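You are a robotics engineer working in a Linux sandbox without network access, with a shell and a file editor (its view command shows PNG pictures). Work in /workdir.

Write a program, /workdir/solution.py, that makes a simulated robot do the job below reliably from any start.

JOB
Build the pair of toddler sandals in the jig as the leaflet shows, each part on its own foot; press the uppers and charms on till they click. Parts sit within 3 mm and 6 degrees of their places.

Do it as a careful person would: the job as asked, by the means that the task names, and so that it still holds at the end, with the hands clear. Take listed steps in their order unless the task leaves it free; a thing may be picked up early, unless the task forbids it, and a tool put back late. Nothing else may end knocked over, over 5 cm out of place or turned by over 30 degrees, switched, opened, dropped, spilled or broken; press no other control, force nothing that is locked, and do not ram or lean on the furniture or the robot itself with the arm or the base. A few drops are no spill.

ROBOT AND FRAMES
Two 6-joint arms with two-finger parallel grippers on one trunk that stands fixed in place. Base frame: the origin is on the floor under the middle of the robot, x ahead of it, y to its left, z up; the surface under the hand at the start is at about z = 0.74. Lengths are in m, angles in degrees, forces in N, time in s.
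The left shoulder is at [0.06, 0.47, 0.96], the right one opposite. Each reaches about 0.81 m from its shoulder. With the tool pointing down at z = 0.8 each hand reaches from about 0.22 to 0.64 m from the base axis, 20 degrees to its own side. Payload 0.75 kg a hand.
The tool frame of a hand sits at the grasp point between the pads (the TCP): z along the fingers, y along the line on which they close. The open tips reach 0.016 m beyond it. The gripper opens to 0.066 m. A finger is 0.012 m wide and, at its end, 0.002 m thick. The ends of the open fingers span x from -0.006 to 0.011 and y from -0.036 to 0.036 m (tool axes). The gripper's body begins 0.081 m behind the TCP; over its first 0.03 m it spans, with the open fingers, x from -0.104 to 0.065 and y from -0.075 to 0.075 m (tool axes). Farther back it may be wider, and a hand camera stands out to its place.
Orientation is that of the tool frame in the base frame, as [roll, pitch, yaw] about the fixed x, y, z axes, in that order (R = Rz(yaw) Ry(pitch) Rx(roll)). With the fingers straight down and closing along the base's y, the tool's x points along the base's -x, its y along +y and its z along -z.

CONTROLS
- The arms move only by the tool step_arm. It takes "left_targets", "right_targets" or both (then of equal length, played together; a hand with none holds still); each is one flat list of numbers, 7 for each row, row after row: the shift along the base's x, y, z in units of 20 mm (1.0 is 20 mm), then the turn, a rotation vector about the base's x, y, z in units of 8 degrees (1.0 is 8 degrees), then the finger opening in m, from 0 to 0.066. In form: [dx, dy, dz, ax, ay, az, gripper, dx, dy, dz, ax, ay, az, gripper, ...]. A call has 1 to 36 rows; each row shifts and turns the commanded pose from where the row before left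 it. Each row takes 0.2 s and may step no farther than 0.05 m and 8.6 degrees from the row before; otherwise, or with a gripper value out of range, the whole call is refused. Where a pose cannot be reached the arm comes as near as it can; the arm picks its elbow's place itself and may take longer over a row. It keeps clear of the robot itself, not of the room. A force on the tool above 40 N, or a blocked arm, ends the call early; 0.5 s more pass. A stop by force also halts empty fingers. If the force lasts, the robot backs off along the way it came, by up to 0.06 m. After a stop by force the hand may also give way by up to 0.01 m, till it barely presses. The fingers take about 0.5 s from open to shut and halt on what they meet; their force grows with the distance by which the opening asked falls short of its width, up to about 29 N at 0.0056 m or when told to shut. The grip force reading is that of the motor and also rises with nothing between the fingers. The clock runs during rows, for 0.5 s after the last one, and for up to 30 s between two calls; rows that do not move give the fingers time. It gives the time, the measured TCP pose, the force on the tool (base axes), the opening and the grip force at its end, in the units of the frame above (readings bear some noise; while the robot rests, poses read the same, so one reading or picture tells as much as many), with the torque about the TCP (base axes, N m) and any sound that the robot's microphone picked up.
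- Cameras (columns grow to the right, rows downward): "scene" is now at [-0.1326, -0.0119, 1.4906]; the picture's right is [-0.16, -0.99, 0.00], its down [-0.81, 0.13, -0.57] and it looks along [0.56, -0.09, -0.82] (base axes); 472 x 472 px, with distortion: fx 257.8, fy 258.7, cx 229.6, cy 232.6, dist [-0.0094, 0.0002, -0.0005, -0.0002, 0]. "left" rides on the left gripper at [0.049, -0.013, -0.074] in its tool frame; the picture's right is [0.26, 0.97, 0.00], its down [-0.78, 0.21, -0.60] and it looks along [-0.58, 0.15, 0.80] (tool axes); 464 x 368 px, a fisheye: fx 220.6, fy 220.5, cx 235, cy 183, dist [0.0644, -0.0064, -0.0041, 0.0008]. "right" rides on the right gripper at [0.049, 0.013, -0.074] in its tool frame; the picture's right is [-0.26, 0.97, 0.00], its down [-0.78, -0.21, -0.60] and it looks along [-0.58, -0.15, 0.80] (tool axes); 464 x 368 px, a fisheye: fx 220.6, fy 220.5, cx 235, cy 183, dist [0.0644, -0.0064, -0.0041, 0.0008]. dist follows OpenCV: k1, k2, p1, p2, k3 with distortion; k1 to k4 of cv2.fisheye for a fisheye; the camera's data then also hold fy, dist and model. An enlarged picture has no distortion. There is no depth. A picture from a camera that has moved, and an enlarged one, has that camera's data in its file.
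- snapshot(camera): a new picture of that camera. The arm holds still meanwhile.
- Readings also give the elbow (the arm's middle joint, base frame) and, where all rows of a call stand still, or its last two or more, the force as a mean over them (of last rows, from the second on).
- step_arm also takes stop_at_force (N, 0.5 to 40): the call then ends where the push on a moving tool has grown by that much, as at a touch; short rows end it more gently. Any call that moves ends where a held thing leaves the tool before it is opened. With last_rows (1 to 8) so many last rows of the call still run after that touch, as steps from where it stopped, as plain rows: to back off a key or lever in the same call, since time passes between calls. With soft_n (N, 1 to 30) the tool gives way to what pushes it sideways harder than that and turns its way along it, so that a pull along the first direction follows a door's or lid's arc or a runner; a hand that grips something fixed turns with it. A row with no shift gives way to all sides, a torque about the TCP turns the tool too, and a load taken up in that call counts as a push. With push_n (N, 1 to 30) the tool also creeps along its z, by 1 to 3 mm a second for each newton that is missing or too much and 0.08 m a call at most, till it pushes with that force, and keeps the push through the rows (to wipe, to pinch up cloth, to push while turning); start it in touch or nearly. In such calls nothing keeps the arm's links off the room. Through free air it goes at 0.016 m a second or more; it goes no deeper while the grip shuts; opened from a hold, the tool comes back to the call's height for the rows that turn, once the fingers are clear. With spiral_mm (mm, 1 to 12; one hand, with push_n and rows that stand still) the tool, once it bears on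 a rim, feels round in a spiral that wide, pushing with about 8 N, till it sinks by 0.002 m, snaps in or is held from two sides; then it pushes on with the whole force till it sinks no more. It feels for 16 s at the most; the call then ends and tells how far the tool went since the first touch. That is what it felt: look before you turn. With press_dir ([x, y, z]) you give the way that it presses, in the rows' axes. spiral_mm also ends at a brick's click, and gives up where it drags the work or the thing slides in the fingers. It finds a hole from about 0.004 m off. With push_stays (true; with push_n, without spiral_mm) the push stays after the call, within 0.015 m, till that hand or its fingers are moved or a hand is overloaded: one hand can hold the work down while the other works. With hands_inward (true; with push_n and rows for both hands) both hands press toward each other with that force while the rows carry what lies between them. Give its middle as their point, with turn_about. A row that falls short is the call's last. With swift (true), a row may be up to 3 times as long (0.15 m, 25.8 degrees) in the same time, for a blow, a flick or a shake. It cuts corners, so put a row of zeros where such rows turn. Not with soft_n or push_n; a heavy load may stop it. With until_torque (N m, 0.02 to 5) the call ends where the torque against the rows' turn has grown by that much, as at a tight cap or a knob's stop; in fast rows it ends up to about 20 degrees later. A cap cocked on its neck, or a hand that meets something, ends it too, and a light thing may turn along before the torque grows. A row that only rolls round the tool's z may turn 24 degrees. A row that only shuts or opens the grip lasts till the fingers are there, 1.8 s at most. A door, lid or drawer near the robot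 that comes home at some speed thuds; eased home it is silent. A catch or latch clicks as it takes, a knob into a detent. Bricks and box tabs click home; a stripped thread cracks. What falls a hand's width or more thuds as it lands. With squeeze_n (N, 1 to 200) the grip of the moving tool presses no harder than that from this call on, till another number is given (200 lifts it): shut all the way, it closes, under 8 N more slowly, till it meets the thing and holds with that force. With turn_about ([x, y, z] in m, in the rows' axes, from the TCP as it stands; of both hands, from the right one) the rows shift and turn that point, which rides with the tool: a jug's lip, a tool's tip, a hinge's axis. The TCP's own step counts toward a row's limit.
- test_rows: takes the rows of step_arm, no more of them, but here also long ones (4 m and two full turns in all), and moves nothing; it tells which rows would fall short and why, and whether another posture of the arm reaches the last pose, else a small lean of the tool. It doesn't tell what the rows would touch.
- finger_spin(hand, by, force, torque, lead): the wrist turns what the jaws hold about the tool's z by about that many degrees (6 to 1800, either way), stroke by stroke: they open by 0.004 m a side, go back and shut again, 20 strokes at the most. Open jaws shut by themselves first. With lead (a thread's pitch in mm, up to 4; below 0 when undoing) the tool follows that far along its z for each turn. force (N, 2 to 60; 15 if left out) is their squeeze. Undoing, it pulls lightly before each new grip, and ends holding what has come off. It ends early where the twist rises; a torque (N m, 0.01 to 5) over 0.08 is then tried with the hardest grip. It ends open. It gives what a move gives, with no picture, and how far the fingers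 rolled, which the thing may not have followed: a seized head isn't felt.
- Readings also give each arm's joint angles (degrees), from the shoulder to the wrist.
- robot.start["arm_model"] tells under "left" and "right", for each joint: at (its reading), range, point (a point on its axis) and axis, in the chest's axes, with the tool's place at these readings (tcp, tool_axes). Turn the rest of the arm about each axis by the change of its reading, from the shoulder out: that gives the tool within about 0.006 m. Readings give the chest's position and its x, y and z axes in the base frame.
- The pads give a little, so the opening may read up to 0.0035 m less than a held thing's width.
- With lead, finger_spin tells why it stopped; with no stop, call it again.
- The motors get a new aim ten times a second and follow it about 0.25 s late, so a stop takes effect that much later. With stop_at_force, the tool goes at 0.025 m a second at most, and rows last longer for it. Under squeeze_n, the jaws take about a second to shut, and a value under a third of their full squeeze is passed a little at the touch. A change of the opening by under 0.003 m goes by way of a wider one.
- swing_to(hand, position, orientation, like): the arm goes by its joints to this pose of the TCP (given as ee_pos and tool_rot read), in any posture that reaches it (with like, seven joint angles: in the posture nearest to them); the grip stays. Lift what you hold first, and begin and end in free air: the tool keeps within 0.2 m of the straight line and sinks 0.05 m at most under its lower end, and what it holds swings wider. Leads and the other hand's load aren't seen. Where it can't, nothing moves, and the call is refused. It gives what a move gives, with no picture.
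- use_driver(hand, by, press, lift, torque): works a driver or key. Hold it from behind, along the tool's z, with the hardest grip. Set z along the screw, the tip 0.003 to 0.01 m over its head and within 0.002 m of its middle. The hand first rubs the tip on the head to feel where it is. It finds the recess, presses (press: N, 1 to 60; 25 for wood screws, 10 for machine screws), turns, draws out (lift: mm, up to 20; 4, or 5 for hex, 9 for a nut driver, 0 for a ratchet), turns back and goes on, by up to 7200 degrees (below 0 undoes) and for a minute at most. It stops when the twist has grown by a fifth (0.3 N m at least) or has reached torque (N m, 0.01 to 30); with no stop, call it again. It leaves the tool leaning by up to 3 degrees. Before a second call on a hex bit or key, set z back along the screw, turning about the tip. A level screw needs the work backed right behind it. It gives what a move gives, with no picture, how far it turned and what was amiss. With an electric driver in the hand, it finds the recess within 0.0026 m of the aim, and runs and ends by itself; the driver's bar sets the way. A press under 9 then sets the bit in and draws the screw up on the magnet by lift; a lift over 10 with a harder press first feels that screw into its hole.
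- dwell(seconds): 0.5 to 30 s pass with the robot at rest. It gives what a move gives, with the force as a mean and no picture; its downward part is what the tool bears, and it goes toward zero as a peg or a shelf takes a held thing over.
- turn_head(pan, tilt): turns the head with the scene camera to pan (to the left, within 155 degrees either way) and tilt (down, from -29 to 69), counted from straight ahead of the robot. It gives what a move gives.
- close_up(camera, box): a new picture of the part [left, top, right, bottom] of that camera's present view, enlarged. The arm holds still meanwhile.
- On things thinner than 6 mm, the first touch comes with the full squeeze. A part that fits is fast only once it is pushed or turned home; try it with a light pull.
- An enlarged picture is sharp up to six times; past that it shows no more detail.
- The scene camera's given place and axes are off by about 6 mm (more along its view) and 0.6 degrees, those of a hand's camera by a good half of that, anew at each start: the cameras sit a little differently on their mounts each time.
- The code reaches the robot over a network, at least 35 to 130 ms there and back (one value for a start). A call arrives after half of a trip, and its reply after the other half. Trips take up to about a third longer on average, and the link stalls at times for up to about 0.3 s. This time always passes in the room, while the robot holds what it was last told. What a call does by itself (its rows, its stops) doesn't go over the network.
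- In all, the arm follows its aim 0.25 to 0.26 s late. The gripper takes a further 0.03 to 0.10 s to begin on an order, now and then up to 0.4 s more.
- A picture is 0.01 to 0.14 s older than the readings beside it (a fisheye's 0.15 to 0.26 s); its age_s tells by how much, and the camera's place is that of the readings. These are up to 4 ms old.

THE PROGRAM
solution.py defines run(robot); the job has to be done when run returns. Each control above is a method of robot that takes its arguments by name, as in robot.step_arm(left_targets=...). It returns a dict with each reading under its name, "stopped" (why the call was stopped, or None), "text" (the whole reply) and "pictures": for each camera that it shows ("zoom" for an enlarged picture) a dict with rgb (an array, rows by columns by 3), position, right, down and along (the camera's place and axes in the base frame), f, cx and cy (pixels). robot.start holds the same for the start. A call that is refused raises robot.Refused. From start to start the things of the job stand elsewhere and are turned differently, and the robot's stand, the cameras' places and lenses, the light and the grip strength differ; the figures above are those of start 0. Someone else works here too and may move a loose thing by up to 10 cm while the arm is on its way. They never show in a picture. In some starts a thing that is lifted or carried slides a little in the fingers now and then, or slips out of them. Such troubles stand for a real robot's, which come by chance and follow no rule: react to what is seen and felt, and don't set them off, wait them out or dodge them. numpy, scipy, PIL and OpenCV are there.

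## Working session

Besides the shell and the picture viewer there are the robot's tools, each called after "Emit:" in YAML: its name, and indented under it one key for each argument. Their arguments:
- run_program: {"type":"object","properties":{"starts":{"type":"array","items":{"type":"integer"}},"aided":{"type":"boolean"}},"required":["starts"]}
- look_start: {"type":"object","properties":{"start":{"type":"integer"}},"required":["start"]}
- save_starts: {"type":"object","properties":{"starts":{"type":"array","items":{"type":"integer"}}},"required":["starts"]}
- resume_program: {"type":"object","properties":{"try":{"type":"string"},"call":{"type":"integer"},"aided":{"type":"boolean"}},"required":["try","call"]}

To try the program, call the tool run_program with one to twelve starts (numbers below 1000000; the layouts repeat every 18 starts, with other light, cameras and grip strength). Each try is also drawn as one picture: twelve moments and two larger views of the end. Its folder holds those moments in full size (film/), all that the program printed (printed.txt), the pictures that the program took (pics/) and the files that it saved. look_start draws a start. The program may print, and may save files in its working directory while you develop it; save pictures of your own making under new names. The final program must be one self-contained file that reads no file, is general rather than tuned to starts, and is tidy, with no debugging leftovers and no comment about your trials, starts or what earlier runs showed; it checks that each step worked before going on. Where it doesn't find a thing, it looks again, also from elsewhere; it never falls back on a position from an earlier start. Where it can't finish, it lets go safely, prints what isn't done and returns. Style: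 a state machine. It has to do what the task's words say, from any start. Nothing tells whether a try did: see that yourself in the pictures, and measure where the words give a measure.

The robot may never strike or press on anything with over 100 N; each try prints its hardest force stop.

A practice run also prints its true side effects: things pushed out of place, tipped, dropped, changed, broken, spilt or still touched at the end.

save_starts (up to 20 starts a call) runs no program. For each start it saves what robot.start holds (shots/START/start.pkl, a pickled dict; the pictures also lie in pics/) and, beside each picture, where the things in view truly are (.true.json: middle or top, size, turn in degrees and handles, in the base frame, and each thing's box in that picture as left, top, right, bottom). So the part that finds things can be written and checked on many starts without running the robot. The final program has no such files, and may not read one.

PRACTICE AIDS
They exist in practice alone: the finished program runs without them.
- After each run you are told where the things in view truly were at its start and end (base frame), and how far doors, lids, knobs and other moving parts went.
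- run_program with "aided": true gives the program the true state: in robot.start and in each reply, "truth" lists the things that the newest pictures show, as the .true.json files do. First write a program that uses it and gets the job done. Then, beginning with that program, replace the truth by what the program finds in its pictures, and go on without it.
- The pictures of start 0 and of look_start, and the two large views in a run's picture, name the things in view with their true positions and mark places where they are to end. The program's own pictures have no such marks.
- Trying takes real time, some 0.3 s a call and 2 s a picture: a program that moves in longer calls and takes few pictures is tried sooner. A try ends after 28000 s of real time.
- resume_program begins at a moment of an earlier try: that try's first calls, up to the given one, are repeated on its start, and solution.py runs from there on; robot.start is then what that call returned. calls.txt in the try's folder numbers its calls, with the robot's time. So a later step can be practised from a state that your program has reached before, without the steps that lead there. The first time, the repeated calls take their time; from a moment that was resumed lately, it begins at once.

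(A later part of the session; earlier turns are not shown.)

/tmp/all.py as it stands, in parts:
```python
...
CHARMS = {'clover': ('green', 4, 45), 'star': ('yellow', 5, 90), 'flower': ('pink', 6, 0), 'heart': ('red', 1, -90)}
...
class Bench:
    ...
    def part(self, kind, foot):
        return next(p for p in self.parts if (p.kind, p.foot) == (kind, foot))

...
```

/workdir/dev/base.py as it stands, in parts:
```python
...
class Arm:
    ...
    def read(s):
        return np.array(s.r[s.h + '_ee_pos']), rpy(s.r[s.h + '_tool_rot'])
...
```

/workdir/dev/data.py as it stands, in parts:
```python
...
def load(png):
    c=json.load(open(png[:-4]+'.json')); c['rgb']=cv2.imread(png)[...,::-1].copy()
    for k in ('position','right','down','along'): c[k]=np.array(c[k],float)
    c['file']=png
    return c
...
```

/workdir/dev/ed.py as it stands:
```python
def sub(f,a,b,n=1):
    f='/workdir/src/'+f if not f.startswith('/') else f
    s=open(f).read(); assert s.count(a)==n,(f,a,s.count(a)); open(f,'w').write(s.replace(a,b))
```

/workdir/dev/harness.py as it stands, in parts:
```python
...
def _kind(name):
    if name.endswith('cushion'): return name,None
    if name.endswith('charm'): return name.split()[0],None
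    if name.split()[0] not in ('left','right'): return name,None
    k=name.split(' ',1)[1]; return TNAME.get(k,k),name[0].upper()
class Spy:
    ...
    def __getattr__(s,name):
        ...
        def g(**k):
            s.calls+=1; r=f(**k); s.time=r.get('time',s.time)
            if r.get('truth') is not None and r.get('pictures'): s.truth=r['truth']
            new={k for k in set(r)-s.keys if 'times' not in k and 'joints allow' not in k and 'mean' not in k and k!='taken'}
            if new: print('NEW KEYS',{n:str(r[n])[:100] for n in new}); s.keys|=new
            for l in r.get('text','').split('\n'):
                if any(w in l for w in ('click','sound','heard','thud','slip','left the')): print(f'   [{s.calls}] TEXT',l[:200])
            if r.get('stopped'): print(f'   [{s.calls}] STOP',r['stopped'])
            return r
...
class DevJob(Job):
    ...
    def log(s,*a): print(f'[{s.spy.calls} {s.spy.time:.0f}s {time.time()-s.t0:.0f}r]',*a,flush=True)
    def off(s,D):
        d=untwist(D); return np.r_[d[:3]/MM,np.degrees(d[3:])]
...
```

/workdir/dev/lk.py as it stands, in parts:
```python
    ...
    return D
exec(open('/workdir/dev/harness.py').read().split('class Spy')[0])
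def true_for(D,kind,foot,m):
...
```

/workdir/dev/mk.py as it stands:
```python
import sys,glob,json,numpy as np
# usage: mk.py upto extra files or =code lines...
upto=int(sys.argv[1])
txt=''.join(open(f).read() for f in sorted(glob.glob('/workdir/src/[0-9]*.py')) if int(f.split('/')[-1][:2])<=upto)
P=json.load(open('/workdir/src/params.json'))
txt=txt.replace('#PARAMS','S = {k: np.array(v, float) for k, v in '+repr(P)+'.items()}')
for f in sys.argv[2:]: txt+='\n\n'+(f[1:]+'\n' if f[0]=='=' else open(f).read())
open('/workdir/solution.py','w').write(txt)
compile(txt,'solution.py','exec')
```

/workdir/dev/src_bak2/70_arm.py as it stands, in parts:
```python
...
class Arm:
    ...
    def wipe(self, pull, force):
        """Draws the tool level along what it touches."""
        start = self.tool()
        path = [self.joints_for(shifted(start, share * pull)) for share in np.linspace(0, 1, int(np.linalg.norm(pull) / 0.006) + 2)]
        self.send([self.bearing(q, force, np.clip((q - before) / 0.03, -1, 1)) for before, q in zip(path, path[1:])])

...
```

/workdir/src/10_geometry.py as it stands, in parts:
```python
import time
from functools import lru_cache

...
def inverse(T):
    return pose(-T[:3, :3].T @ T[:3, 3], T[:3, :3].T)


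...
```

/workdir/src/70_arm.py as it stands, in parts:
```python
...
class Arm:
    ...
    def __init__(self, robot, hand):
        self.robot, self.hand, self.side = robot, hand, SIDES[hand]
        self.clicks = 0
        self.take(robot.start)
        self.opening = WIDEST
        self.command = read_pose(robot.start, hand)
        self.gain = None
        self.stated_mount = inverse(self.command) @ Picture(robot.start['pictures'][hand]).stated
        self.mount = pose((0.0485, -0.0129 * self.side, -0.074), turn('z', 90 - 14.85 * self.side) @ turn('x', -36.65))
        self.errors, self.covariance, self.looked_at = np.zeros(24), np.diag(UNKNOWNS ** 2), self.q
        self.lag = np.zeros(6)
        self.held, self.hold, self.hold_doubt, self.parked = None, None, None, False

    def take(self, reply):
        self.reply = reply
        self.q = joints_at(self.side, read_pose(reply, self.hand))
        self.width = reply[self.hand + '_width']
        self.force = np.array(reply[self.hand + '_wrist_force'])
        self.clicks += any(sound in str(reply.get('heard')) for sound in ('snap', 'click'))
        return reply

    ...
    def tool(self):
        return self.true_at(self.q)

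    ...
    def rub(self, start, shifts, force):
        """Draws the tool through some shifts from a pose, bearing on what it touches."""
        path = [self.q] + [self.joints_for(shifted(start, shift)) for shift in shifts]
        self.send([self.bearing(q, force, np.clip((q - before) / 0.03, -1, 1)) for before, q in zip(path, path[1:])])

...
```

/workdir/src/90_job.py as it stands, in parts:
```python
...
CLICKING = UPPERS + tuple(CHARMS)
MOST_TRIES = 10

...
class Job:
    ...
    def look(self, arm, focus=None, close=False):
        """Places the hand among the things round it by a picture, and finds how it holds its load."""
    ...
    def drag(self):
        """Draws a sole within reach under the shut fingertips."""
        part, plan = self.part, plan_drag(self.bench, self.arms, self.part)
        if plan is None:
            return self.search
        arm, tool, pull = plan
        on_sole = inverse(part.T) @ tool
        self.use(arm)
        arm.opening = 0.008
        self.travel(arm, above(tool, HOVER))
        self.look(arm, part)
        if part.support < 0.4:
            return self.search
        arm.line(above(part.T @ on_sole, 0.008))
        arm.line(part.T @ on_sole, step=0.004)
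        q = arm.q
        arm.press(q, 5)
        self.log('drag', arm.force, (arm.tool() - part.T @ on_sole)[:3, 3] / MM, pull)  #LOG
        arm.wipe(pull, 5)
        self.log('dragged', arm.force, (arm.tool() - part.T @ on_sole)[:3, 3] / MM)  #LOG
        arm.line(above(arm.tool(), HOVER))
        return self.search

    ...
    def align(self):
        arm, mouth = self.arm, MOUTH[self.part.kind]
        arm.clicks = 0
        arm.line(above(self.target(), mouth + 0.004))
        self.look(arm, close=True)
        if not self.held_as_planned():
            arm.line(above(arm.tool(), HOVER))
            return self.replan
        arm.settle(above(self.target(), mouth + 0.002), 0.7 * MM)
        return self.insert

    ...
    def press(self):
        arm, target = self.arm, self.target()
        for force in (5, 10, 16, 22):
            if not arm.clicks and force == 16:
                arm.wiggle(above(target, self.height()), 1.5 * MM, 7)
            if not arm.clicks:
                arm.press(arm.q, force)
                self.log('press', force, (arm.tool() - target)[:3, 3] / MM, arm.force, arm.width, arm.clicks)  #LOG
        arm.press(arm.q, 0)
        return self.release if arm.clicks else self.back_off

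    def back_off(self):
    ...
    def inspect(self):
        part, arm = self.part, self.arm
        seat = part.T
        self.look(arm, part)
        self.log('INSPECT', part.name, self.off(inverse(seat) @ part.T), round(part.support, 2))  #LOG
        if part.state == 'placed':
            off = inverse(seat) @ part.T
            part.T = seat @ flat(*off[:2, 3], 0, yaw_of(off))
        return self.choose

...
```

```bash
cd /workdir; grep -n -B8 -A14 "STOP stopped" runs/015_start3/log.txt | cut -c1-200; grep -h -B2 REPLAN runs/015_start{1,3,6}/log.txt | cut -c1-190 | grep -E "held|REPLAN"; cat runs/015_start3/calls.txt | sed -n 190,200p | cut -c1-200
```

```text
124-[193 273s 430r] look#35 left blur 2.3 d [ 0.23 -0.45 -0.87 -0.34  0.15 -0.12] Rheel:0.50/30 Rflow:0.05/20 Louts:0.91/34 Lball:0.65/40 Lfoot:0.00/11 Lstra:0.70/20
125-      focus 0.87/171 moved [-0.76  0.53  0.   -0.   -0.   -0.08] true-est [-0.59  0.28  0.  ] yaw -0.2 tilt 0
126-      settle [0.74]
127-      settle [0.74]
128-[195 276s 433r] at grasp [ 0.55  0.26  0.16  0.03 -0.11 -0.39] [-3.9  2.4  2.5]
129-[196 278s 435r] gripped 0.0605 0.0611 31.0
130-NEW KEYS {'stopped in row 6 (left hand)': 'the held thing left the tool; the commanded pose is now the measured one'}
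131-   [197] TEXT stopped in row 6 (left hand): the held thing left the tool; the commanded pose is now the measured one
132:   [197] STOP stopped in row 6 (left hand): the held thing left the tool; the commanded pose is now the measured one
133-stopped: stopped in row 6 (left hand): the held thing left the tool; the commanded pose is now the measured one
134-[219 286s 482r] SEARCH missing []
135-[219 286s 484r] CHOOSE right toe cap [('left', 30, 0.7, [0.35, 0.21], 61), ('left', 30, 0.8, [0.35, 0.04], 61), ('right', 22, 0.7, [0.35, 0.04], 61), ('right', 22, 0.4, [0.56, -0.12], 61)]
136-[221 301s 493r] examine right toe cap {'right toe cap': np.float64(1.12), 'left toe cap': np.float64(0.76)} [ 0.29 -0.18 -0.    0.    0.    0.1 ]
137-[221 301s 493r] look#36 left blur 1.9 d [-0.62 -0.07 -0.09 -0.25 -0.24  0.03] Rflow:0.25/20 Louts:0.98/56 Lball:0.77/35 Lfoot:0.32/19
138-      focus 0.87/119 moved [-0.02  0.26 -0.   -0.   -0.   -0.06] true-est [-1.04  0.67  0.  ] yaw -0.2 tilt 0
139-[223 304s 500r] look#37 left blur 1.8 d [ 0.07  0.06  0.02 -0.02 -0.02 -0.04] Rflow:0.38/21 Louts:1.00/39 Lball:0.70/46
140-      focus 0.90/172 moved [-0.17 -0.09 -0.    0.   -0.    0.01] true-est [-0.95  0.49  0.  ] yaw -0.2 tilt 0
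141-      settle [1.24 0.82]
142-[225 308s 502r] at grasp [-0.51 -0.48 -0.41  0.02 -0.07  0.11] [ 3.8 -2.  -2. ]
143-[226 309s 504r] gripped 0.0608 0.0611 30.9
144-[229 313s 514r] look#38 left blur 3.1 d [ 0.43  0.12 -0.24 -0.18 -0.23 -0.07] Ljig:0.88/145 Routs:0.95/19 Rheel:0.65/91 Louts:0.99/72 Lball:0.85/13 Lheel:0.48/25 Lclov:0.70/23 Lstar:0.62/24
145-      held 0.96/182 moved [ 0.62  0.51  0.79 -0.17 -0.42  0.31] true-est [-0.04  0.78 -1.38] yaw -0.1 tilt 0
146-[231 317s 521r] lowered [-0.35  0.37  1.15] [-1.1  1.7  4. ] 0
      held 0.91/301 moved [-0.54  4.04  0.35  0.19  0.12  2.98] true-est [-5.03 -4.16 -0.06] yaw -0.3 tilt 0
[85 110s 168r] REPLAN [('right', 22, 0.0, [0.59, -0.3], 49), ('right', 22, 0.2, [0.31, -0.21], 49), ('left', 36, 3.0, [0.31, -0.21], 48), ('left', 36, 1.3, [0.51, 0.05], 48)]
      held 0.56/136 moved [-1.81 -0.02  1.59 -7.86  0.13 20.54] true-est [-2.43 -4.42 -1.37] yaw 23.5 tilt 3
[175 243s 365r] REPLAN [('left', 19, 0.0, [0.43, 0.26], 21), ('left', 19, 0.4, [0.36, 0.0], 21), ('left', 22, 0.2, [0.36, 0.0], 25), ('left', 22, 0.2, [0.46, 0.05], 25)]
      held 0.83/146 moved [-0.39  0.04 -0.53 -8.19  1.1  22.52] true-est [-3.36 -3.74 -0.76] yaw 1.1 tilt 10
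[178 250s 377r] REPLAN None
      held 0.92/147 moved [ 1.06 -1.37  0.16 -3.68  2.1  13.09] true-est [-2.93 -4.98 -0.83] yaw -0.6 tilt 1
[200 279s 428r] REPLAN [('left', 23, 0.0, [0.44, 0.26], 24), ('left', 23, 0.2, [0.46, 0.05], 24)]
      held 0.87/216 moved [-0.25  1.32 -4.36 15.49  1.51 -0.99] 
[319 456s 762r] REPLAN [('right', 6, 0.0, [0.4, -0.51], 59), ('right', 6, 0.2, [0.51, -0.12], 59)]
      held 0.92/146 moved [ 0.54  0.13  5.26 -0.51  2.58 -0.07] 
[373 536s 897r] REPLAN None
      held 0.94/140 moved [ 0.15  0.28  6.1  -1.35  2.08  0.04] 
[394 564s 944r] REPLAN None
      held 0.93/136 moved [ 0.59  0.63  5.22 -0.71  1.34 -0.17] 
[417 594s 991r] REPLAN None
      held 0.94/141 moved [-0.3   0.33  6.02 -0.92  2.84 -0.09] 
[442 626s 1039r] REPLAN None
      held 0.94/142 moved [ 0.64  1.14  5.32 -0.97  2.26 -0.3 ] 
[466 657s 1083r] REPLAN None
      held 0.95/187 moved [-0.82  6.27 -0.24 -0.07  1.17  1.66] true-est [-1.95  2.1  -0.05] yaw -0.2 tilt 1
[64 81s 128r] REPLAN [('left', 22, 0.0, [0.55, 0.18], 48), ('left', 22, 0.8, [0.56, 0.04], 48)]
      held 0.68/303 moved [-0.49 12.17  0.67 -0.13  1.74 -0.97] true-est [-6.51  2.21 -2.49] yaw 2.1 tilt 2
[137 179s 276r] REPLAN None
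      held 0.90/309 moved [-0.81  4.48 -2.19 -0.33  0.86  2.15] true-est [-3.99  1.37 -0.91] yaw 0.5 tilt 1
[154 209s 323r] REPLAN [('right', 42, 0.0, [0.44, -0.39], 48), ('right', 42, 3.6, [0.35, 0.18], 48), ('left', 30, 0.4, [0.35, 0.18], 48), ('left', 30, 0.6, [0.56, 0.04], 48)]
      held 0.95/221 moved [-1.06  8.09  0.55  0.19  0.14  0.33] true-est [-1.9   2.21 -0.36] yaw 0.1 tilt 1
[298 415s 658r] REPLAN [('left', 30, 0.0, [0.4, 0.45], 48), ('left', 30, 0.3, [0.56, 0.04], 48)]
190 269.3 s step_arm
191 269.9 s snapshot
192 273.2 s step_arm
193 273.8 s snapshot
194 275.1 s step_arm
195 276.5 s step_arm
196 278.0 s step_arm
197 280.1 s step_arm
198 282.0 s step_arm
199 285.1 s step_arm
200 285.9 s swing_to
```

```bash
cd /workdir; cp -r src dev/src_bak3; cat > /tmp/e.py <<'E'
exec(open('/workdir/dev/ed.py').read())
sub('70_arm.py',"        self.clicks = 0\n","        self.snapped = False\n")
sub('70_arm.py',"""        self.clicks += any(sound in str(reply.get('heard')) for sound in ('snap', 'click'))
""","""        for sound in re.findall('snap|click|pop', str(reply.get('heard'))):
            self.snapped = sound != 'pop'  # a pop is a snap that comes undone
""")
sub('10_geometry.py',"import time\n","import re\nimport time\n")
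s=open('/workdir/src/90_job.py').read()
s=s.replace('arm.clicks = 0','arm.snapped = False').replace('arm.clicks','arm.snapped')
open('/workdir/src/90_job.py','w').write(s)
sub('90_job.py',"        arm.wipe(pull, 5)\n","        arm.rub(arm.tool(), np.linspace(0, 1, 16)[1:, None] * pull, 5)\n")
sub('90_job.py',"""        arm.press(arm.q, 0)
        return self.release if arm.snapped else self.back_off
""","""        arm.press(arm.q, 4)
        return self.release if arm.snapped else self.back_off
""")
sub('90_job.py',"MOST_TRIES = 10","MOST_TRIES = 16")
sub('90_job.py',"""        self.log('INSPECT', part.name, self.off(inverse(seat) @ part.T), round(part.support, 2))  #LOG
""","""        self.log('INSPECT', part.name, part.state, self.off(inverse(seat) @ part.T), round(part.support, 2), arm.snapped)  #LOG
""")
sub('90_job.py',"        self.look(arm, part)\n        self.log('INSPECT'","        self.look(arm, part, close=True)\n        self.log('INSPECT'")
sub('/workdir/dev/harness.py',"for w in ('click','sound','heard','thud','slip','left the')","for w in ('click','sound','heard','thud','slip')")
sub('/workdir/dev/harness.py',"    if name.endswith('charm'): return name.split()[0],None","    if 'charm' in name: return next((c for c in CHARMS if c in name),name),None")
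E
python3 /tmp/e.py; python3 dev/mk.py 99 dev/harness.py; python3 - <<'E'
import json,glob
t=json.load(open(sorted(glob.glob('/workdir/shots/3/pics/*scene*.true.json'))[0]))
t=t.get('things',t) if isinstance(t,dict) else t
print([x['name'] for x in t])
E
```

```text
['left outsole', 'left midsole', 'left footbed', 'heel cushion', 'ball cushion', 'right outsole', 'right midsole', 'right footbed', 'heel cushion', 'ball cushion', 'left toe cap', 'clover charm', 'left instep strap', 'star charm', 'left heel cup', 'right toe cap']
```

Emit:
run_program:
  starts: [2,4,5,7]
  aided: true

```text
start 2: the program ran to its end; ended at 1991 s after 936 calls; force stops 12, the hardest at 46 N; side effects: sd clover is still touched; picture: runs/020_start2/film.png
truly, at the start (base frame, m): left outsole middle [0.523, 0.029, 0.755], turned -90.0 degrees; left midsole middle [0.543, -0.455, 0.744], turned -88.0 degrees; left footbed middle [0.577, 0.327, 0.744], turned -163.0 degrees; heel cushion middle [0.353, -0.079, 0.744], turned 97.0 degrees; ball cushion middle [0.318, -0.131, 0.744], turned 154.0 degrees; right outsole middle [0.618, -0.603, 0.755], turned -170.0 degrees; right midsole middle [0.56, 0.134, 0.744], turned -105.0 degrees; right footbed middle [0.536, -0.353, 0.744], turned -87.0 degrees; heel cushion middle [0.385, -0.491, 0.744], turned 172.0 degrees; ball cushion middle [0.342, -0.235, 0.744], turned 20.0 degrees; left toe cap middle [0.315, -0.376, 0.757], turned -164.0 degrees; clover charm middle [0.296, -0.461, 0.744], turned -50.0 degrees; left instep strap middle [0.298, 0.061, 0.762], turned -94.0 degrees; star charm middle [0.421, 0.224, 0.744], turned 5.0 degrees; left heel cup middle [0.404, -0.371, 0.76], turned 20.0 degrees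; right toe cap middle [0.383, 0.136, 0.757], turned -78.0 degrees
truly, at the end (base frame, m): left outsole middle [0.511, -0.103, 0.765], turned -90.0 degrees; left midsole middle [0.512, -0.103, 0.762], turned -89.0 degrees; left footbed middle [0.511, -0.103, 0.77], turned -90.0 degrees; right outsole middle [0.51, -0.217, 0.765], turned -90.0 degrees; right midsole middle [0.51, -0.217, 0.762], turned -90.0 degrees; right footbed middle [0.51, -0.217, 0.77], turned -90.0 degrees; left toe cap middle [0.297, -0.458, 0.757], turned 105.0 degrees; clover charm middle [0.299, -0.461, 0.812], turned -52.0 degrees; left instep strap middle [0.517, -0.103, 0.797], turned -90.0 degrees; star charm middle [0.421, 0.224, 0.744], turned 5.0 degrees; left heel cup middle [0.457, -0.103, 0.794], turned -90.0 degrees; right toe cap middle [0.57, -0.217, 0.791], turned -91.0 degrees; flower charm middle [0.347, 0.254, 0.744], turned -88.0 degrees; right instep strap middle [0.516, -0.217, 0.798], turned -90.0 degrees; heart charm middle [0.399, -0.041, 0.744], turned 27.0 degrees; right heel cup middle [0.456, -0.217, 0.794], turned -90.0 degrees
Traceback (most recent call last):
  File "solution.py", line 1652, in look
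    eye = aim(view, eye, [Body(b.mesh, b.T, carried=b.carried, mute=b.carried) for b in scene], int(min(3 * blur, 70)))
  File "solution.py", line 684, in aim
    edges = Edges(picture, eye, bodies, spacing=6.0)
  File "solution.py", line 539, in __init__
    owner, ends, share, local, point, pixel, normal = (np.concatenate(column) for column in zip(*found))
    ^^^^^^^^^^^^^^^^^^^^^^^^^^^^^^^^^^^^^^^^^^^^^^^
ValueError: not enough values to unpack (expected 7, got 0)
ValueError: not enough values to unpack (expected 7, got 0)

start 4: the program ran to its end; ended at 1940 s after 901 calls; force stops 30, the hardest at 58 N; side effects: sd toe l is still touched; sd clover is still touched; picture: runs/020_start4/film.png
truly, at the start (base frame, m): left outsole middle [0.476, 0.065, 0.755], turned 90.0 degrees; left midsole middle [0.558, -0.392, 0.744], turned -82.0 degrees; left footbed middle [0.515, 0.271, 0.744], turned -90.0 degrees; heel cushion middle [0.244, -0.157, 0.744], turned 87.0 degrees; ball cushion middle [0.322, -0.27, 0.744], turned -40.0 degrees; right outsole middle [0.465, -0.482, 0.755], turned -90.0 degrees; right midsole middle [0.498, 0.179, 0.744], turned -84.0 degrees; right footbed middle [0.468, -0.296, 0.744], turned -91.0 degrees; heel cushion middle [0.274, -0.487, 0.744], turned -112.0 degrees; ball cushion middle [0.298, -0.38, 0.744], turned -162.0 degrees; left toe cap middle [0.464, -0.61, 0.757], turned -44.0 degrees; clover charm middle [0.249, -0.289, 0.744], turned -113.0 degrees; left instep strap middle [0.296, 0.264, 0.762], turned 40.0 degrees; star charm middle [0.269, -0.015, 0.744], turned 35.0 degrees; left heel cup middle [0.388, -0.38, 0.76], turned -171.0 degrees; right toe cap middle [0.595, 0.354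, 0.757], turned -102.0 degrees
truly, at the end (base frame, m): left outsole middle [0.46, -0.053, 0.765], turned -89.0 degrees; left midsole middle [0.46, -0.053, 0.762], turned -89.0 degrees; left footbed middle [0.46, -0.054, 0.77], turned -89.0 degrees; right outsole middle [0.459, -0.167, 0.765], turned -90.0 degrees; right midsole middle [0.46, -0.167, 0.762], turned -90.0 degrees; right footbed middle [0.459, -0.167, 0.77], turned -90.0 degrees; left toe cap middle [0.25, -0.295, 0.757], turned 156.0 degrees; clover charm middle [0.253, -0.287, 0.775], turned -113.0 degrees; left instep strap middle [0.466, -0.053, 0.797], turned -88.0 degrees; star charm middle [0.269, -0.015, 0.744], turned 35.0 degrees; left heel cup middle [0.406, -0.054, 0.794], turned -89.0 degrees; right toe cap middle [0.519, -0.167, 0.791], turned -90.0 degrees; flower charm middle [0.371, 0.396, 0.744], turned 109.0 degrees; right instep strap middle [0.465, -0.167, 0.797], turned -90.0 degrees; heart charm middle [0.283, -0.062, 0.744], turned 160.0 degrees; right heel cup middle [0.405, -0.167, 0.794], turned -89.0 degrees
stopped: stopped in row 6 (right hand): the force on the tool passed its limit at 57 N (the readings are from after the stop); the commanded pose is now the measured one

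start 5: the program ran to its end; ended at 2095 s after 948 calls; force stops 30, the hardest at 55 N; side effects: sd toe l is still touched; sd clover is still touched; picture: runs/020_start5/film.png
truly, at the start (base frame, m): left outsole middle [0.532, -0.033, 0.755], turned -95.0 degrees; left midsole middle [0.528, -0.507, 0.744], turned -120.0 degrees; left footbed middle [0.561, 0.237, 0.744], turned -86.0 degrees; heel cushion middle [0.439, 0.039, 0.744], turned 7.0 degrees; ball cushion middle [0.322, -0.161, 0.744], turned 110.0 degrees; right outsole middle [0.591, -0.65, 0.755], turned 72.0 degrees; right midsole middle [0.533, 0.119, 0.744], turned -100.0 degrees; right footbed middle [0.534, -0.382, 0.744], turned -86.0 degrees; heel cushion middle [0.349, -0.098, 0.744], turned -52.0 degrees; ball cushion middle [0.339, -0.496, 0.744], turned 142.0 degrees; left toe cap middle [0.392, -0.592, 0.757], turned -78.0 degrees; clover charm middle [0.349, -0.316, 0.744], turned -38.0 degrees; left instep strap middle [0.411, 0.115, 0.762], turned -101.0 degrees; star charm middle [0.314, 0.03, 0.744], turned 120.0 degrees; left heel cup middle [0.331, -0.41, 0.76], turned -83.0 degrees; right toe cap middle [0.323, 0.156, 0.757], turned 144.0 degrees
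truly, at the end (base frame, m): left outsole middle [0.511, -0.153, 0.765], turned -90.0 degrees; left midsole middle [0.512, -0.153, 0.762], turned -89.0 degrees; left footbed middle [0.511, -0.154, 0.77], turned -90.0 degrees; right outsole middle [0.511, -0.266, 0.765], turned -90.0 degrees; right midsole middle [0.511, -0.266, 0.762], turned -90.0 degrees; right footbed middle [0.511, -0.267, 0.77], turned -90.0 degrees; left toe cap middle [0.373, -0.307, 0.757], turned -135.0 degrees; clover charm middle [0.351, -0.315, 0.773], turned -40.0 degrees; left instep strap middle [0.517, -0.153, 0.797], turned -90.0 degrees; star charm middle [0.314, 0.03, 0.744], turned 120.0 degrees; left heel cup middle [0.457, -0.154, 0.794], turned -90.0 degrees; right toe cap middle [0.571, -0.266, 0.791], turned -90.0 degrees; right instep strap middle [0.517, -0.266, 0.797], turned -90.0 degrees; heart charm middle [0.383, -0.194, 0.744], turned 153.0 degrees; right heel cup middle [0.457, -0.267, 0.794], turned -90.0 degrees; charm pack middle [0.36, 0.615, 0.749], turned -6.0 degrees
stopped: stopped in row 8 (right hand): the force on the tool passed its limit at 46 N (the readings are from after the stop); the commanded pose is now the measured one

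start 7: the program ran to its end; ended at 1660 s after 797 calls; force stops 3, the hardest at 48 N; side effects: none; picture: runs/020_start7/film.png
truly, at the start (base frame, m): left outsole middle [0.53, 0.025, 0.755], turned -88.0 degrees; left midsole middle [0.657, -0.438, 0.744], turned -93.0 degrees; left footbed middle [0.515, 0.221, 0.744], turned -82.0 degrees; heel cushion middle [0.317, -0.265, 0.744], turned 69.0 degrees; ball cushion middle [0.366, -0.096, 0.744], turned -168.0 degrees; right outsole middle [0.394, -0.631, 0.755], turned 131.0 degrees; right midsole middle [0.522, 0.124, 0.744], turned -90.0 degrees; right footbed middle [0.54, -0.338, 0.744], turned -97.0 degrees; heel cushion middle [0.389, -0.302, 0.744], turned -139.0 degrees; ball cushion middle [0.323, -0.167, 0.744], turned -85.0 degrees; left toe cap middle [0.501, -0.45, 0.757], turned 64.0 degrees; clover charm middle [0.318, -0.49, 0.744], turned 112.0 degrees; left instep strap middle [0.553, 0.328, 0.762], turned 28.0 degrees; star charm middle [0.375, -0.019, 0.744], turned 135.0 degrees; left heel cup middle [0.405, -0.377, 0.76], turned -69.0 degrees; right toe cap middle [0.372, 0.2, 0.757], turned 82.0 degrees
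truly, at the end (base frame, m): left outsole middle [0.509, -0.104, 0.765], turned -91.0 degrees; left midsole middle [0.51, -0.104, 0.762], turned -91.0 degrees; left footbed middle [0.508, -0.105, 0.77], turned -91.0 degrees; right outsole middle [0.511, -0.216, 0.765], turned -90.0 degrees; right midsole middle [0.511, -0.216, 0.762], turned -90.0 degrees; right footbed middle [0.511, -0.217, 0.77], turned -90.0 degrees; left toe cap middle [0.308, -0.494, 0.757], turned 110.0 degrees; clover charm middle [0.282, -0.55, 0.749], turned 103.0 degrees; left instep strap middle [0.515, -0.104, 0.797], turned -91.0 degrees; star charm middle [0.375, -0.019, 0.744], turned 135.0 degrees; left heel cup middle [0.455, -0.103, 0.794], turned -91.0 degrees; right toe cap middle [0.571, -0.216, 0.791], turned -90.0 degrees; flower charm middle [0.29, 0.232, 0.744], turned -124.0 degrees; right instep strap middle [0.517, -0.216, 0.797], turned -90.0 degrees; heart charm middle [0.482, -0.037, 0.744], turned 122.0 degrees; right heel cup middle [0.457, -0.217, 0.794], turned -90.0 degrees
not done: left clover, left star, right flower, right heart
```

```bash
cd /workdir; for s in 2 4 5 7; do echo == $s; grep -E "CHOOSE|INSPECT|REPLAN|STOP|SEARCH|TEXT|drag" runs/020_start$s/log.txt | cut -c1-190 | head -90 > /tmp/l$s.txt; done; cat /tmp/l7.txt
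```

```text
== 2
== 4
== 5
== 7
[55 66s 123r] CHOOSE left outsole [('right', 30, 2.8, [0.53, 0.02], 50), ('right', 30, 2.2, [0.51, -0.11], 50)]
[80 112s 187r] INSPECT left outsole placed [-0.41  0.73  0.03 -0.17  0.03 -0.02] 0.96 False
[80 112s 187r] CHOOSE right outsole [('right', 22, 0.2, [0.4, -0.64], 49), ('right', 22, 0.3, [0.51, -0.22], 49)]
[104 157s 247r] INSPECT right outsole placed [-0.21  0.08 -0.4   0.39 -0.29  0.72] 0.97 False
[104 157s 247r] CHOOSE left midsole [('right', 30, 2.0, [0.66, -0.45], 51), ('right', 30, 0.4, [0.51, -0.11], 51)]
[113 176s 274r] REPLAN [('right', 30, 0.0, [0.66, -0.45], 48), ('right', 30, 0.2, [0.51, -0.11], 48)]
[131 214s 339r] INSPECT left midsole placed [ 0.15  0.36  1.43 -0.18  0.24 -0.36] 0.97 False
[131 214s 340r] CHOOSE right midsole [('left', 22, 0.2, [0.52, 0.12], 49), ('left', 22, 0.2, [0.3, 0.11], 49), ('right', 22, 0.2, [0.3, 0.11], 49), ('right', 22, 0.2, [0.51, -0.22], 49)]
[148 252s 388r] INSPECT right midsole loose [ 1.73 -0.37  0.   -0.   -0.   -0.22] 1.0 False
[148 252s 388r] CHOOSE right midsole [('right', 22, 0.2, [0.3, 0.1], 49), ('right', 22, 0.2, [0.51, -0.22], 49)]
[173 311s 470r] INSPECT right midsole placed [-0.95  0.83  1.15 -0.26 -0.16  0.28] 0.98 False
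[173 311s 470r] CHOOSE left ball cushion [('right', 28, 0.2, [0.37, -0.1], 27), ('right', 28, 0.2, [0.54, -0.11], 27)]
[176 318s 481r] CHOOSE left ball cushion [('right', 22, 0.2, [0.37, -0.1], 27), ('right', 22, 0.2, [0.54, -0.11], 27)]
[205 375s 574r] INSPECT left ball cushion placed [ 0.69 -0.29  1.17  0.31 -0.02  2.63] 0.45 False
[205 375s 574r] CHOOSE right ball cushion [('right', 22, 0.2, [0.32, -0.18], 27), ('right', 22, 0.2, [0.54, -0.22], 27)]
[231 428s 665r] INSPECT right ball cushion placed [ 1.3  -0.53  1.31 -1.13 -3.24  1.38] 0.99 False
[231 428s 665r] CHOOSE left heel cushion [('right', 22, 0.4, [0.32, -0.27], 24), ('right', 22, 0.7, [0.46, -0.11], 24)]
[247 456s 702r] REPLAN [('right', 22, 0.0, [0.32, -0.27], 22), ('right', 22, 0.2, [0.36, -0.54], 22), ('right', 28, 0.4, [0.36, -0.54], 24), ('right', 28, 1.2, [0.46, -0.11], 24)]
   [248] STOP stopped in row 7 (right hand): the held thing left the tool; the commanded pose is now the measured one
[270 468s 745r] SEARCH missing []
[270 468s 745r] CHOOSE left heel cushion [('right', 28, 0.4, [0.54, -0.31], 25), ('right', 28, 0.4, [0.46, -0.11], 25)]
[298 533s 835r] INSPECT left heel cushion placed [ 0.45 -0.76  0.47  1.06  0.84 -0.32] 0.87 False
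[298 533s 835r] CHOOSE right heel cushion [('right', 22, 0.4, [0.39, -0.31], 24), ('right', 22, 1.2, [0.46, -0.22], 24)]
[327 590s 944r] INSPECT right heel cushion placed [-0.31 -0.07 -0.08 -0.2  -1.66 -2.28] 0.99 False
[327 590s 945r] CHOOSE left footbed [('left', 22, 0.2, [0.51, 0.21], 49), ('left', 22, 0.2, [0.29, 0.11], 49), ('right', 22, 0.2, [0.29, 0.11], 49), ('right', 22, 0.2, [0.51, -0.11], 49)]
[343 624s 986r] INSPECT left footbed loose [-0.06  0.64  0.    0.   -0.   -0.28] 0.99 False
[343 624s 986r] CHOOSE left footbed [('right', 22, 0.2, [0.29, 0.11], 49), ('right', 22, 0.2, [0.51, -0.11], 49)]
[367 680s 1071r] INSPECT left footbed placed [-0.74  0.17  1.09 -0.34  0.34 -0.12] 0.96 False
[367 680s 1071r] CHOOSE right footbed [('right', 12, 0.4, [0.54, -0.35], 49), ('right', 12, 0.4, [0.51, -0.22], 49)]
[392 734s 1157r] INSPECT right footbed placed [-0.01  0.14  0.4  -0.34 -0.26  0.29] 0.95 False
[392 734s 1157r] CHOOSE left toe cap [('right', 22, 0.7, [0.51, -0.46], 61), ('right', 22, 0.5, [0.57, -0.11], 61)]
   [417] TEXT heard: snap
[422 800s 1293r] INSPECT left toe cap placed [ 1.85 -0.23  1.6   0.55 -0.11 -0.35] 0.94 True
[422 800s 1294r] CHOOSE right toe cap [('left', 30, 0.7, [0.38, 0.19], 61), ('left', 30, 0.8, [0.42, -0.0], 61), ('right', 22, 0.7, [0.42, -0.0], 61), ('right', 22, 0.2, [0.57, -0.22], 61)]
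[438 836s 1338r] INSPECT right toe cap loose [-0.04  2.56 -0.    0.    0.   -1.22] 0.89 False
[438 836s 1338r] CHOOSE right toe cap [('right', 22, 0.7, [0.43, 0.0], 61), ('right', 22, 0.2, [0.57, -0.22], 61)]
   [463] TEXT heard: snap
[468 902s 1470r] INSPECT right toe cap placed [ 0.93  0.38  0.94  0.66  0.05 -0.77] 0.94 True
[468 902s 1470r] CHOOSE left heel cup [('right', 12, 0.4, [0.41, -0.39], 49), ('right', 12, 0.6, [0.46, -0.11], 49)]
   [493] TEXT heard: snap
[499 977s 1631r] INSPECT left heel cup placed [ 0.51 -0.01  0.48  0.59  0.5  -0.08] 0.72 True
[499 977s 1631r] CHOOSE right heel cup [('right', 30, 0.2, [0.38, 0.08], 49), ('right', 30, 0.3, [0.46, -0.23], 49)]
   [519] TEXT heard: snap
[524 1027s 1710r] INSPECT right heel cup placed [-0.71 -0.58  1.67 -0.05 -0.53  0.51] 0.62 True
[524 1027s 1711r] CHOOSE left strap [('left', 22, 0.3, [0.55, 0.32], 58), ('left', 22, 0.3, [0.36, 0.02], 58), ('right', 22, 0.3, [0.36, 0.02], 58), ('right', 22, 0.2, [0.52, -0.11], 58)]
[545 1072s 1758r] INSPECT left strap loose [ 0.42 -0.4   0.   -0.   -0.   -0.24] 0.84 False
[545 1072s 1758r] CHOOSE left strap [('right', 22, 0.3, [0.36, 0.02], 58), ('right', 22, 0.2, [0.52, -0.11], 58)]
   [564] TEXT heard: snap
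[569 1124s 1844r] INSPECT left strap placed [ 0.25  0.23  1.02 -0.67 -0.16  0.09] 0.87 True
[569 1124s 1844r] CHOOSE right strap [('right', 22, 0.3, [0.65, -0.65], 58), ('right', 22, 0.2, [0.52, -0.22], 58)]
   [587] TEXT heard: snap
[593 1187s 1964r] INSPECT right strap placed [-0.12  0.45  0.84 -0.46 -0.22 -0.11] 0.85 True
[593 1187s 1964r] CHOOSE left clover [('right', 22, 0.2, [0.32, -0.5], 19), ('right', 22, 0.2, [0.57, -0.11], 19)]
   [618] TEXT heard: snap, pop
[758 1607s 3004r] REPLAN None
   [762] TEXT heard: pop
   [762] STOP stopped in row 8 (right hand): the force on the tool passed its limit at 40 N (the readings are from after the stop); the commanded pose is now the measured one
   [763] TEXT heard: snap
   [769] STOP stopped in row 7 (right hand): the force on the tool passed its limit at 48 N (the readings are from after the stop); the commanded pose is now the measured one
   [770] TEXT heard: pop
   [776] TEXT heard: snap
   [776] STOP stopped in row 7 (right hand): the force on the tool passed its limit at 48 N (the readings are from after the stop); the commanded pose is now the measured one
   [777] TEXT heard: pop
   [780] TEXT heard: thud
   [780] STOP stopped in row 11 (right hand): the held thing left the tool; the commanded pose is now the measured one
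[797 1656s 3087r] SEARCH missing ['left clover']
```

View /workdir/runs/020_start7/film.png

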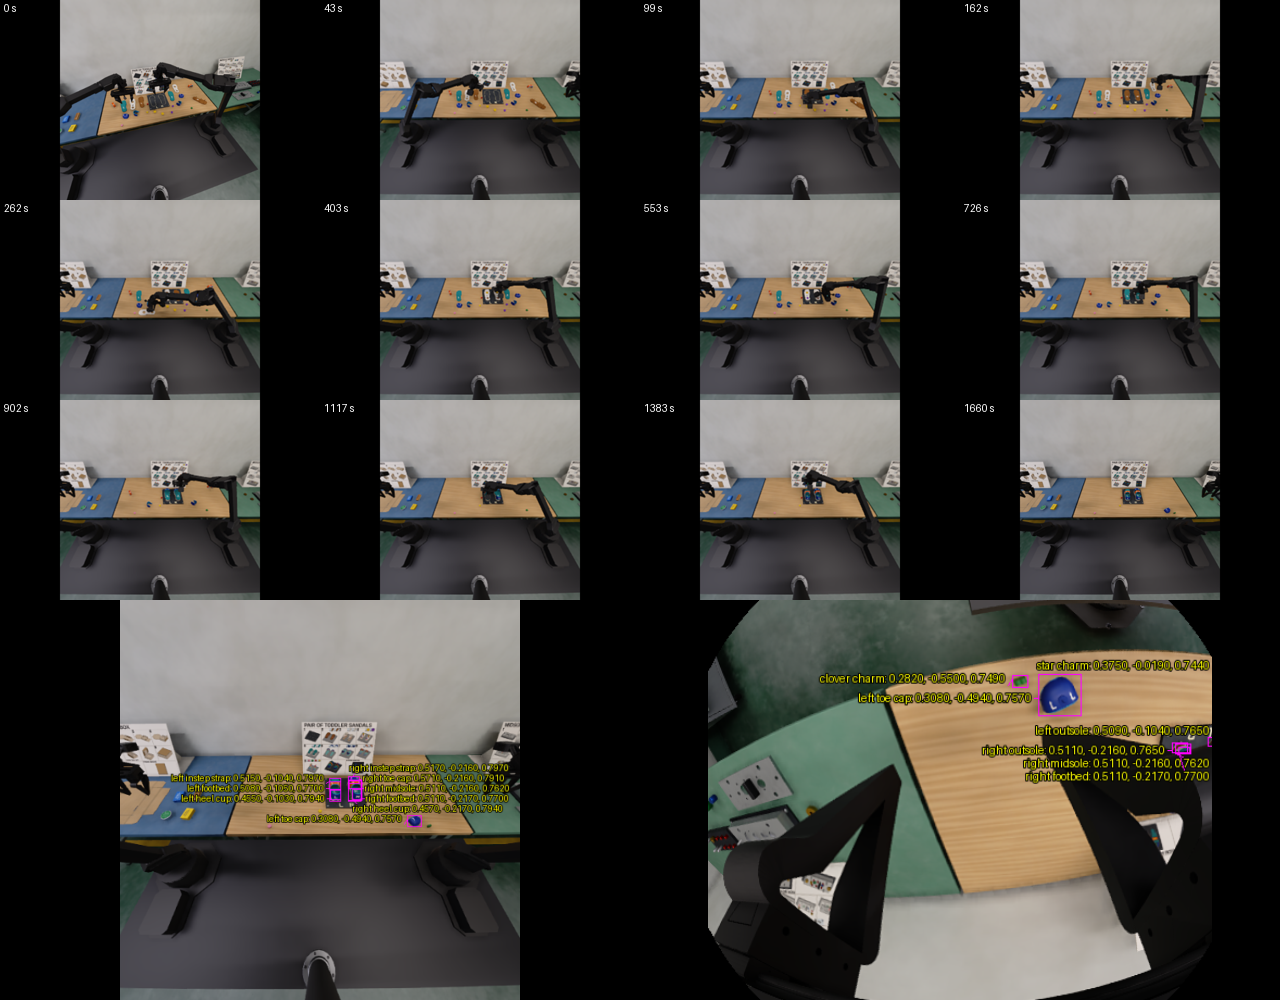

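```bash
cd /workdir; for s in 7 2 4 5; do echo == $s; awk '/CHOOSE left clover/{f=1} f' runs/020_start$s/log.txt | cut -c1-170 | grep -v -E "^ *settle|examine" | sed -n 5,26p; done
```

```text
== 7
[599 1201s 1979r] look#106 right blur 2.5 d [ 0.03  0.03 -0.03 -0.12  0.14 -0.05] 
      focus 0.93/191 moved [ 0.31 -0.05 -0.   -0.   -0.    0.02] true-est [-2.77  9.06 -0.  ] yaw -0.1 tilt 0
[602 1208s 1983r] at grasp [-0.05  0.95 -0.99 -0.09  0.06 -0.15] [-0.3 -1.1 -0.9]
[603 1209s 1984r] gripped 0.0183 0.0189 28.0
[607 1215s 2002r] look#107 right blur 2.5 d [ 0.7  -1.09  0.08 -0.19 -0.32 -0.15] Ljig:0.85/213 Lmids:0.00/17 Lfoot:0.59/54 Rfoot:1.00/21 Ltoe :0.74/113 Rtoe :0.89/76 Lhe
      held 0.92/148 moved [-0.08  0.87  0.01  0.   -0.   -0.3 ] true-est [-0.78  6.29  0.  ] yaw -0.0 tilt 1
[610 1223s 2020r] look#108 right blur 1.5 d [-0.22  0.03  0.88 -0.02 -0.07  0.05] Ljig:0.78/167 Routs:0.73/15 Lfoot:0.42/19 Rfoot:0.89/28 Ltoe :0.83/298 Rtoe :0.85/116 Lh
      held 0.91/146 moved [0.14 0.16 0.02 0.   0.   0.1 ] true-est [-1.3   6.62  1.58] yaw -0.3 tilt 1
[615 1239s 2043r] probed [ 1.07  0.84 -1.34] [-1.6 -2.3  3.1] False
[616 1246s 2085r] wiggled [ 1.11  1.1  -1.57] [2.  2.5 5.4] False
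[617 1248s 2098r] probed [ 1.99  1.34 -1.13] [-0.3 -0.7  1.5] False
   [618] TEXT heard: snap, pop
[618 1256s 2135r] wiggled [-2.04  0.86 -5.27] [-3.9 -1.7  4.5] False
[619 1258s 2140r] probed [-1.78  1.38 -5.14] [ 0.1 -0.2  5.7] False
[620 1259s 2144r] press 5 [-2.17  1.09 -0.25] [0.9 1.  8.1] 0.0184 False
[621 1260s 2149r] press 10 [-2.17  0.99 -0.35] [-1.5 -0.8 12.9] 0.0184 False
[623 1269s 2181r] press 16 [-2.2   1.4  -0.23] [-1.2 -2.2 17.1] 0.0184 False
[624 1271s 2188r] press 22 [-2.25  1.34 -2.11] [ 3.4  2.7 24.6] 0.0184 False
[629 1278s 2215r] look#109 right blur 1.3 d [ 0.33 -0.15 -0.53  0.01  0.02 -0.06] Ljig:0.77/208 Lfoot:0.40/50 Rfoot:1.00/19 Ltoe :0.00/134 Rtoe :0.92/76 Lheel:0.54/56 Lst
      held 0.81/155 moved [ 0.14 -0.33  0.02 -0.01 -0.01  0.31] true-est [-1.18  6.22  2.25] yaw -0.1 tilt 0
[632 1286s 2233r] look#110 right blur 1.3 d [-0.33  0.01 -0.1   0.04  0.18  0.03] Ljig:0.79/163 Routs:0.73/15 Rfoot:1.00/24 Ltoe :0.47/279 Rtoe :0.85/113 Lheel:0.44/73 Ls
      held 0.77/159 moved [-0.1  -0.13  0.02 -0.01 -0.01  0.33] true-est [-1.    5.95  2.12] yaw -1.0 tilt 0
== 2
[712 1420s 2454r] look#118 right blur 2.5 d [-0.07 -0.02  0.09 -0.15 -0.01 -0.09] 
      focus 0.98/201 moved [ 0.11  0.13  0.   -0.    0.   -0.09] true-est [-5.58  0.9  -0.  ] yaw -0.5 tilt 0
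[716 1429s 2460r] at grasp [ 0.85 -0.35 -1.18  0.27 -0.08 -0.16] [ 0.7 -0.5 -0.6]
[717 1430s 2460r] gripped 0.0178 0.0189 33.1
[721 1436s 2476r] look#119 right blur 2.5 d [ 0.65 -1.19  0.01 -0.24 -0.18 -0.11] Ljig:0.86/224 Routs:0.00/12 Lmids:0.00/20 Lfoot:0.72/58 Rfoot:0.94/16 Ltoe :0.77/94 Rtoe
      held 0.89/152 moved [ 0.27 -0.31 -0.01  0.01 -0.01 -0.02] true-est [-1.7  -2.9  -2.16] yaw -0.0 tilt 1
[724 1444s 2494r] look#120 right blur 1.5 d [-0.21  0.37  0.19  0.14  0.06  0.01] Ljig:0.81/191 Routs:0.27/15 Lfoot:0.43/56 Rfoot:0.91/23 Ltoe :0.62/272 Rtoe :0.80/121 Lh
      held 0.88/146 moved [ 0.03  0.37 -0.02  0.01 -0.    0.01] true-est [-0.95 -3.01 -2.26] yaw -0.4 tilt 0
[729 1460s 2517r] probed [1.74 2.29 0.66] [1.2 1.4 0.9] False
   [730] TEXT heard: snap
[730 1467s 2554r] wiggled [-2.47  0.69 -2.37] [-1.5  0.8  3.1] True
[731 1469s 2561r] probed [-1.62  1.37 -2.37] [-2.8 -0.8  4. ] True
   [732] TEXT heard: pop
[736 1476s 2583r] look#121 right blur 1.3 d [-0.02  0.32 -0.48  0.04  0.01  0.03] Ljig:0.82/222 Lfoot:0.41/70 Rfoot:0.94/17 Ltoe :0.02/112 Rtoe :0.83/77 Lheel:0.51/59 Lst
      held 0.84/147 moved [ 0.2  -0.03  0.95  0.01  0.    0.09] true-est [-1.32 -1.72 -2.9 ] yaw -0.7 tilt 1
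[739 1485s 2603r] look#122 right blur 1.3 d [-0.22  0.19  0.02  0.02  0.13  0.05] Ljig:0.83/185 Routs:0.13/15 Rfoot:0.96/24 Ltoe :0.09/268 Rtoe :0.86/116 Lheel:0.47/76 Ls
      held 0.86/148 moved [ 0.01  0.06 -0.02  0.01  0.   -0.18] true-est [-0.8  -2.07 -2.96] yaw -0.7 tilt 1
[745 1503s 2639r] probed [3.43 0.85 3.1 ] [-1.  -1.1  5. ] False
[746 1511s 2662r] wiggled [-1.07  0.13 -0.5 ] [-1.8 -1.   3.1] False
[747 1513s 2668r] probed [-0.21  0.91 -0.32] [-1.3 -0.7  2.3] False
[748 1520s 2688r] wiggled [-0.85  0.81 -0.99] [-1.2 -1.6  3.7] False
[749 1522s 2693r] probed [-0.42  1.22 -0.23] [-1.7 -0.6  4.4] False
== 4
[563 1120s 1749r] look#108 right blur 2.0 d [-0.15 -0.23 -0.32 -0.22  0.05 -0.09] Ljig:0.55/94 Rheel:0.75/32
      focus 0.94/192 moved [ 0.12 -0.14 -0.   -0.   -0.    0.11] true-est [-6.18  4.5  -0.  ] yaw -0.2 tilt 0
[566 1124s 1755r] look#109 right blur 2.0 d [-0.09  0.08  0.02 -0.11  0.06 -0.05] Ljig:0.14/21
      focus 0.86/200 moved [ 0.1  -0.2  -0.   -0.   -0.   -0.06] true-est [-6.4   4.49  0.  ] yaw -0.1 tilt 0
[568 1129s 1758r] at grasp [-0.48  0.08 -0.33  0.12  0.03  0.17] [ 0.1  0.  -0.5]
[569 1130s 1759r] gripped 0.0179 0.0189 33.1
[573 1136s 1778r] look#110 right blur 2.5 d [ 0.73 -1.22 -0.33 -0.32 -0.19 -0.05] Ljig:0.69/269 Routs:0.00/15 Lfoot:0.96/23 Rfoot:0.86/29 Ltoe :0.70/140 Rtoe :0.74/74 Lhe
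      held 0.79/133 moved [ 0.27  0.26  0.73  0.    0.   -0.3 ] true-est [-8.35  5.6  -0.18] yaw 1.0 tilt 1
[576 1145s 1795r] look#111 right blur 1.5 d [-0.31 -0.11  0.9   0.12 -0.22 -0.08] Ljig:0.60/183 Routs:0.85/20 Rfoot:0.59/32 Ltoe :0.80/276 Rtoe :0.84/120 Lheel:0.47/75 Rh
      held 0.90/134 moved [-0.03 -0.17  0.    0.01  0.02 -0.03] true-est [-8.09  5.85  0.6 ] yaw 0.6 tilt 0
[582 1163s 1829r] probed [ 1.44  0.99 -0.49] [-1.6 -1.1  2.7] False
   [583] TEXT heard: snap, pop
[583 1170s 1862r] wiggled [-1.8   0.01 -3.72] [-2.1 -2.  -0.6] False
[584 1172s 1869r] probed [-0.09  1.61 -4.11] [ 2.1  2.1 -0.1] False
[585 1173s 1875r] press 5 [0.12 1.42 0.39] [-0.4  0.8  8.5] 0.0179 False
[586 1175s 1881r] press 10 [0.43 1.43 0.1 ] [ 2.1  2.2 12. ] 0.0179 False
[588 1183s 1918r] press 16 [-0.58  0.92  0.18] [ 0.8 -0.4 16.6] 0.0179 False
[589 1185s 1925r] press 22 [-0.29  0.82 -0.32] [ 1.2  4.  23.3] 0.0179 False
[594 1191s 1950r] look#112 right blur 1.2 d [ 0.42 -0.23 -0.55 -0.15  0.11  0.08] Ljig:0.61/261 Routs:0.00/14 Lfoot:0.64/25 Rfoot:1.00/28 Ltoe :0.01/138 Rtoe :0.78/78 Lhe
      held 0.79/133 moved [ 0.1   0.11  0.    0.01 -0.   -0.02] true-est [-8.5   5.84  0.26] yaw 0.6 tilt 0
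[597 1200s 1968r] look#113 right blur 1.3 d [-0.22  0.03  0.25  0.11  0.02 -0.08] Ljig:0.70/186 Routs:0.84/19 Rfoot:0.72/29 Ltoe :0.43/299 Rtoe :0.81/119 Lheel:0.49/79 Ls
      held 0.87/133 moved [ 0.04  0.01  0.    0.   -0.    0.12] true-est [-8.42  5.37  0.4 ] yaw -0.1 tilt 0
== 5
[590 1154s 1942r] look#103 right blur 1.8 d [-0.1  -0.12 -0.07 -0.15 -0.09  0.04] Ljig:0.82/183 Louts:0.80/15 Routs:0.94/36 Lfoot:1.00/21 Rfoot:1.00/38 Lheel:1.00/14 Rhee
      focus 0.98/204 moved [ 0.16  0.17  0.    0.   -0.   -0.05] true-est [ 4.33  3.89 -0.  ] yaw 1.0 tilt 0
[597 1169s 1952r] at grasp [ 0.02 -0.3  -1.47 -0.01 -0.14  0.3 ] [ 0.3 -0.3 -1.2]
[598 1170s 1954r] gripped 0.0179 0.0189 30.2
[602 1176s 1970r] look#104 right blur 2.5 d [ 1.17 -0.22  0.33 -0.04 -0.45 -0.08] Ljig:0.88/225 Rmids:0.00/11 Lfoot:0.84/45 Rfoot:1.00/19 Ltoe :0.87/122 Rtoe :0.95/75 Lhe
      held 0.94/144 moved [ 0.3   1.04  0.    0.   -0.   -0.4 ] true-est [ 2.15  5.3  -0.15] yaw 0.0 tilt 0
[605 1183s 1986r] look#105 right blur 1.5 d [-0.65 -0.18  0.26  0.01  0.13 -0.01] Ljig:0.82/192 Lfoot:0.37/19 Rfoot:0.80/25 Ltoe :0.92/291 Rtoe :0.90/118 Lheel:0.43/69 Ls
      held 0.90/144 moved [-0.26  0.03  0.01 -0.   -0.01  0.01] true-est [ 2.26  4.71 -0.43] yaw 0.0 tilt 0
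[611 1201s 2008r] probed [ 3.06  2.61 -0.39] [ 0.1 -0.2  3.7] False
[612 1208s 2038r] wiggled [ 0.42  1.32 -0.34] [-0.6 -0.6  2.9] False
[613 1210s 2047r] probed [ 2.55  3.13 -0.09] [0.2 0.1 3.1] False
   [614] TEXT heard: snap, pop
[614 1218s 2073r] wiggled [-1.6   1.25 -3.5 ] [-1.8  0.9  3.4] False
[615 1220s 2078r] probed [-1.26  1.52 -3.61] [-5.9 -3.3  4.7] False
[616 1221s 2081r] press 5 [-1.79  1.65  1.  ] [-1.2 -1.4  8.2] 0.0179 False
[617 1222s 2085r] press 10 [-2.4   1.56  0.31] [-2.  -1.6 13.7] 0.0179 False
[619 1230s 2117r] press 16 [-2.13  1.58  0.01] [-4.  -1.8 20. ] 0.0179 False
[620 1232s 2123r] press 22 [-2.2   1.55 -0.09] [-4.4 -2.7 24.5] 0.018 False
[625 1238s 2147r] look#106 right blur 1.4 d [ 0.2   0.08 -0.07 -0.07  0.05 -0.02] Ljig:0.80/223 Lfoot:0.60/47 Rfoot:0.95/21 Ltoe :0.04/125 Rtoe :0.91/76 Lheel:0.50/58 Lst
      held 0.86/145 moved [ 0.19 -0.02  0.01  0.   -0.   -0.05] true-est [ 2.21  5.22 -0.28] yaw 0.0 tilt 0
[628 1247s 2163r] look#107 right blur 1.4 d [-0.21 -0.14  0.07  0.04  0.11  0.09] Ljig:0.82/194 Rfoot:0.96/24 Ltoe :0.05/279 Rtoe :0.91/121 Lheel:0.42/69 Lstra:0.75/106 R
      held 0.88/147 moved [-0.21  0.38  0.01 -0.   -0.    0.02] true-est [ 2.42  5.17 -0.3 ] yaw 0.6 tilt 1
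```

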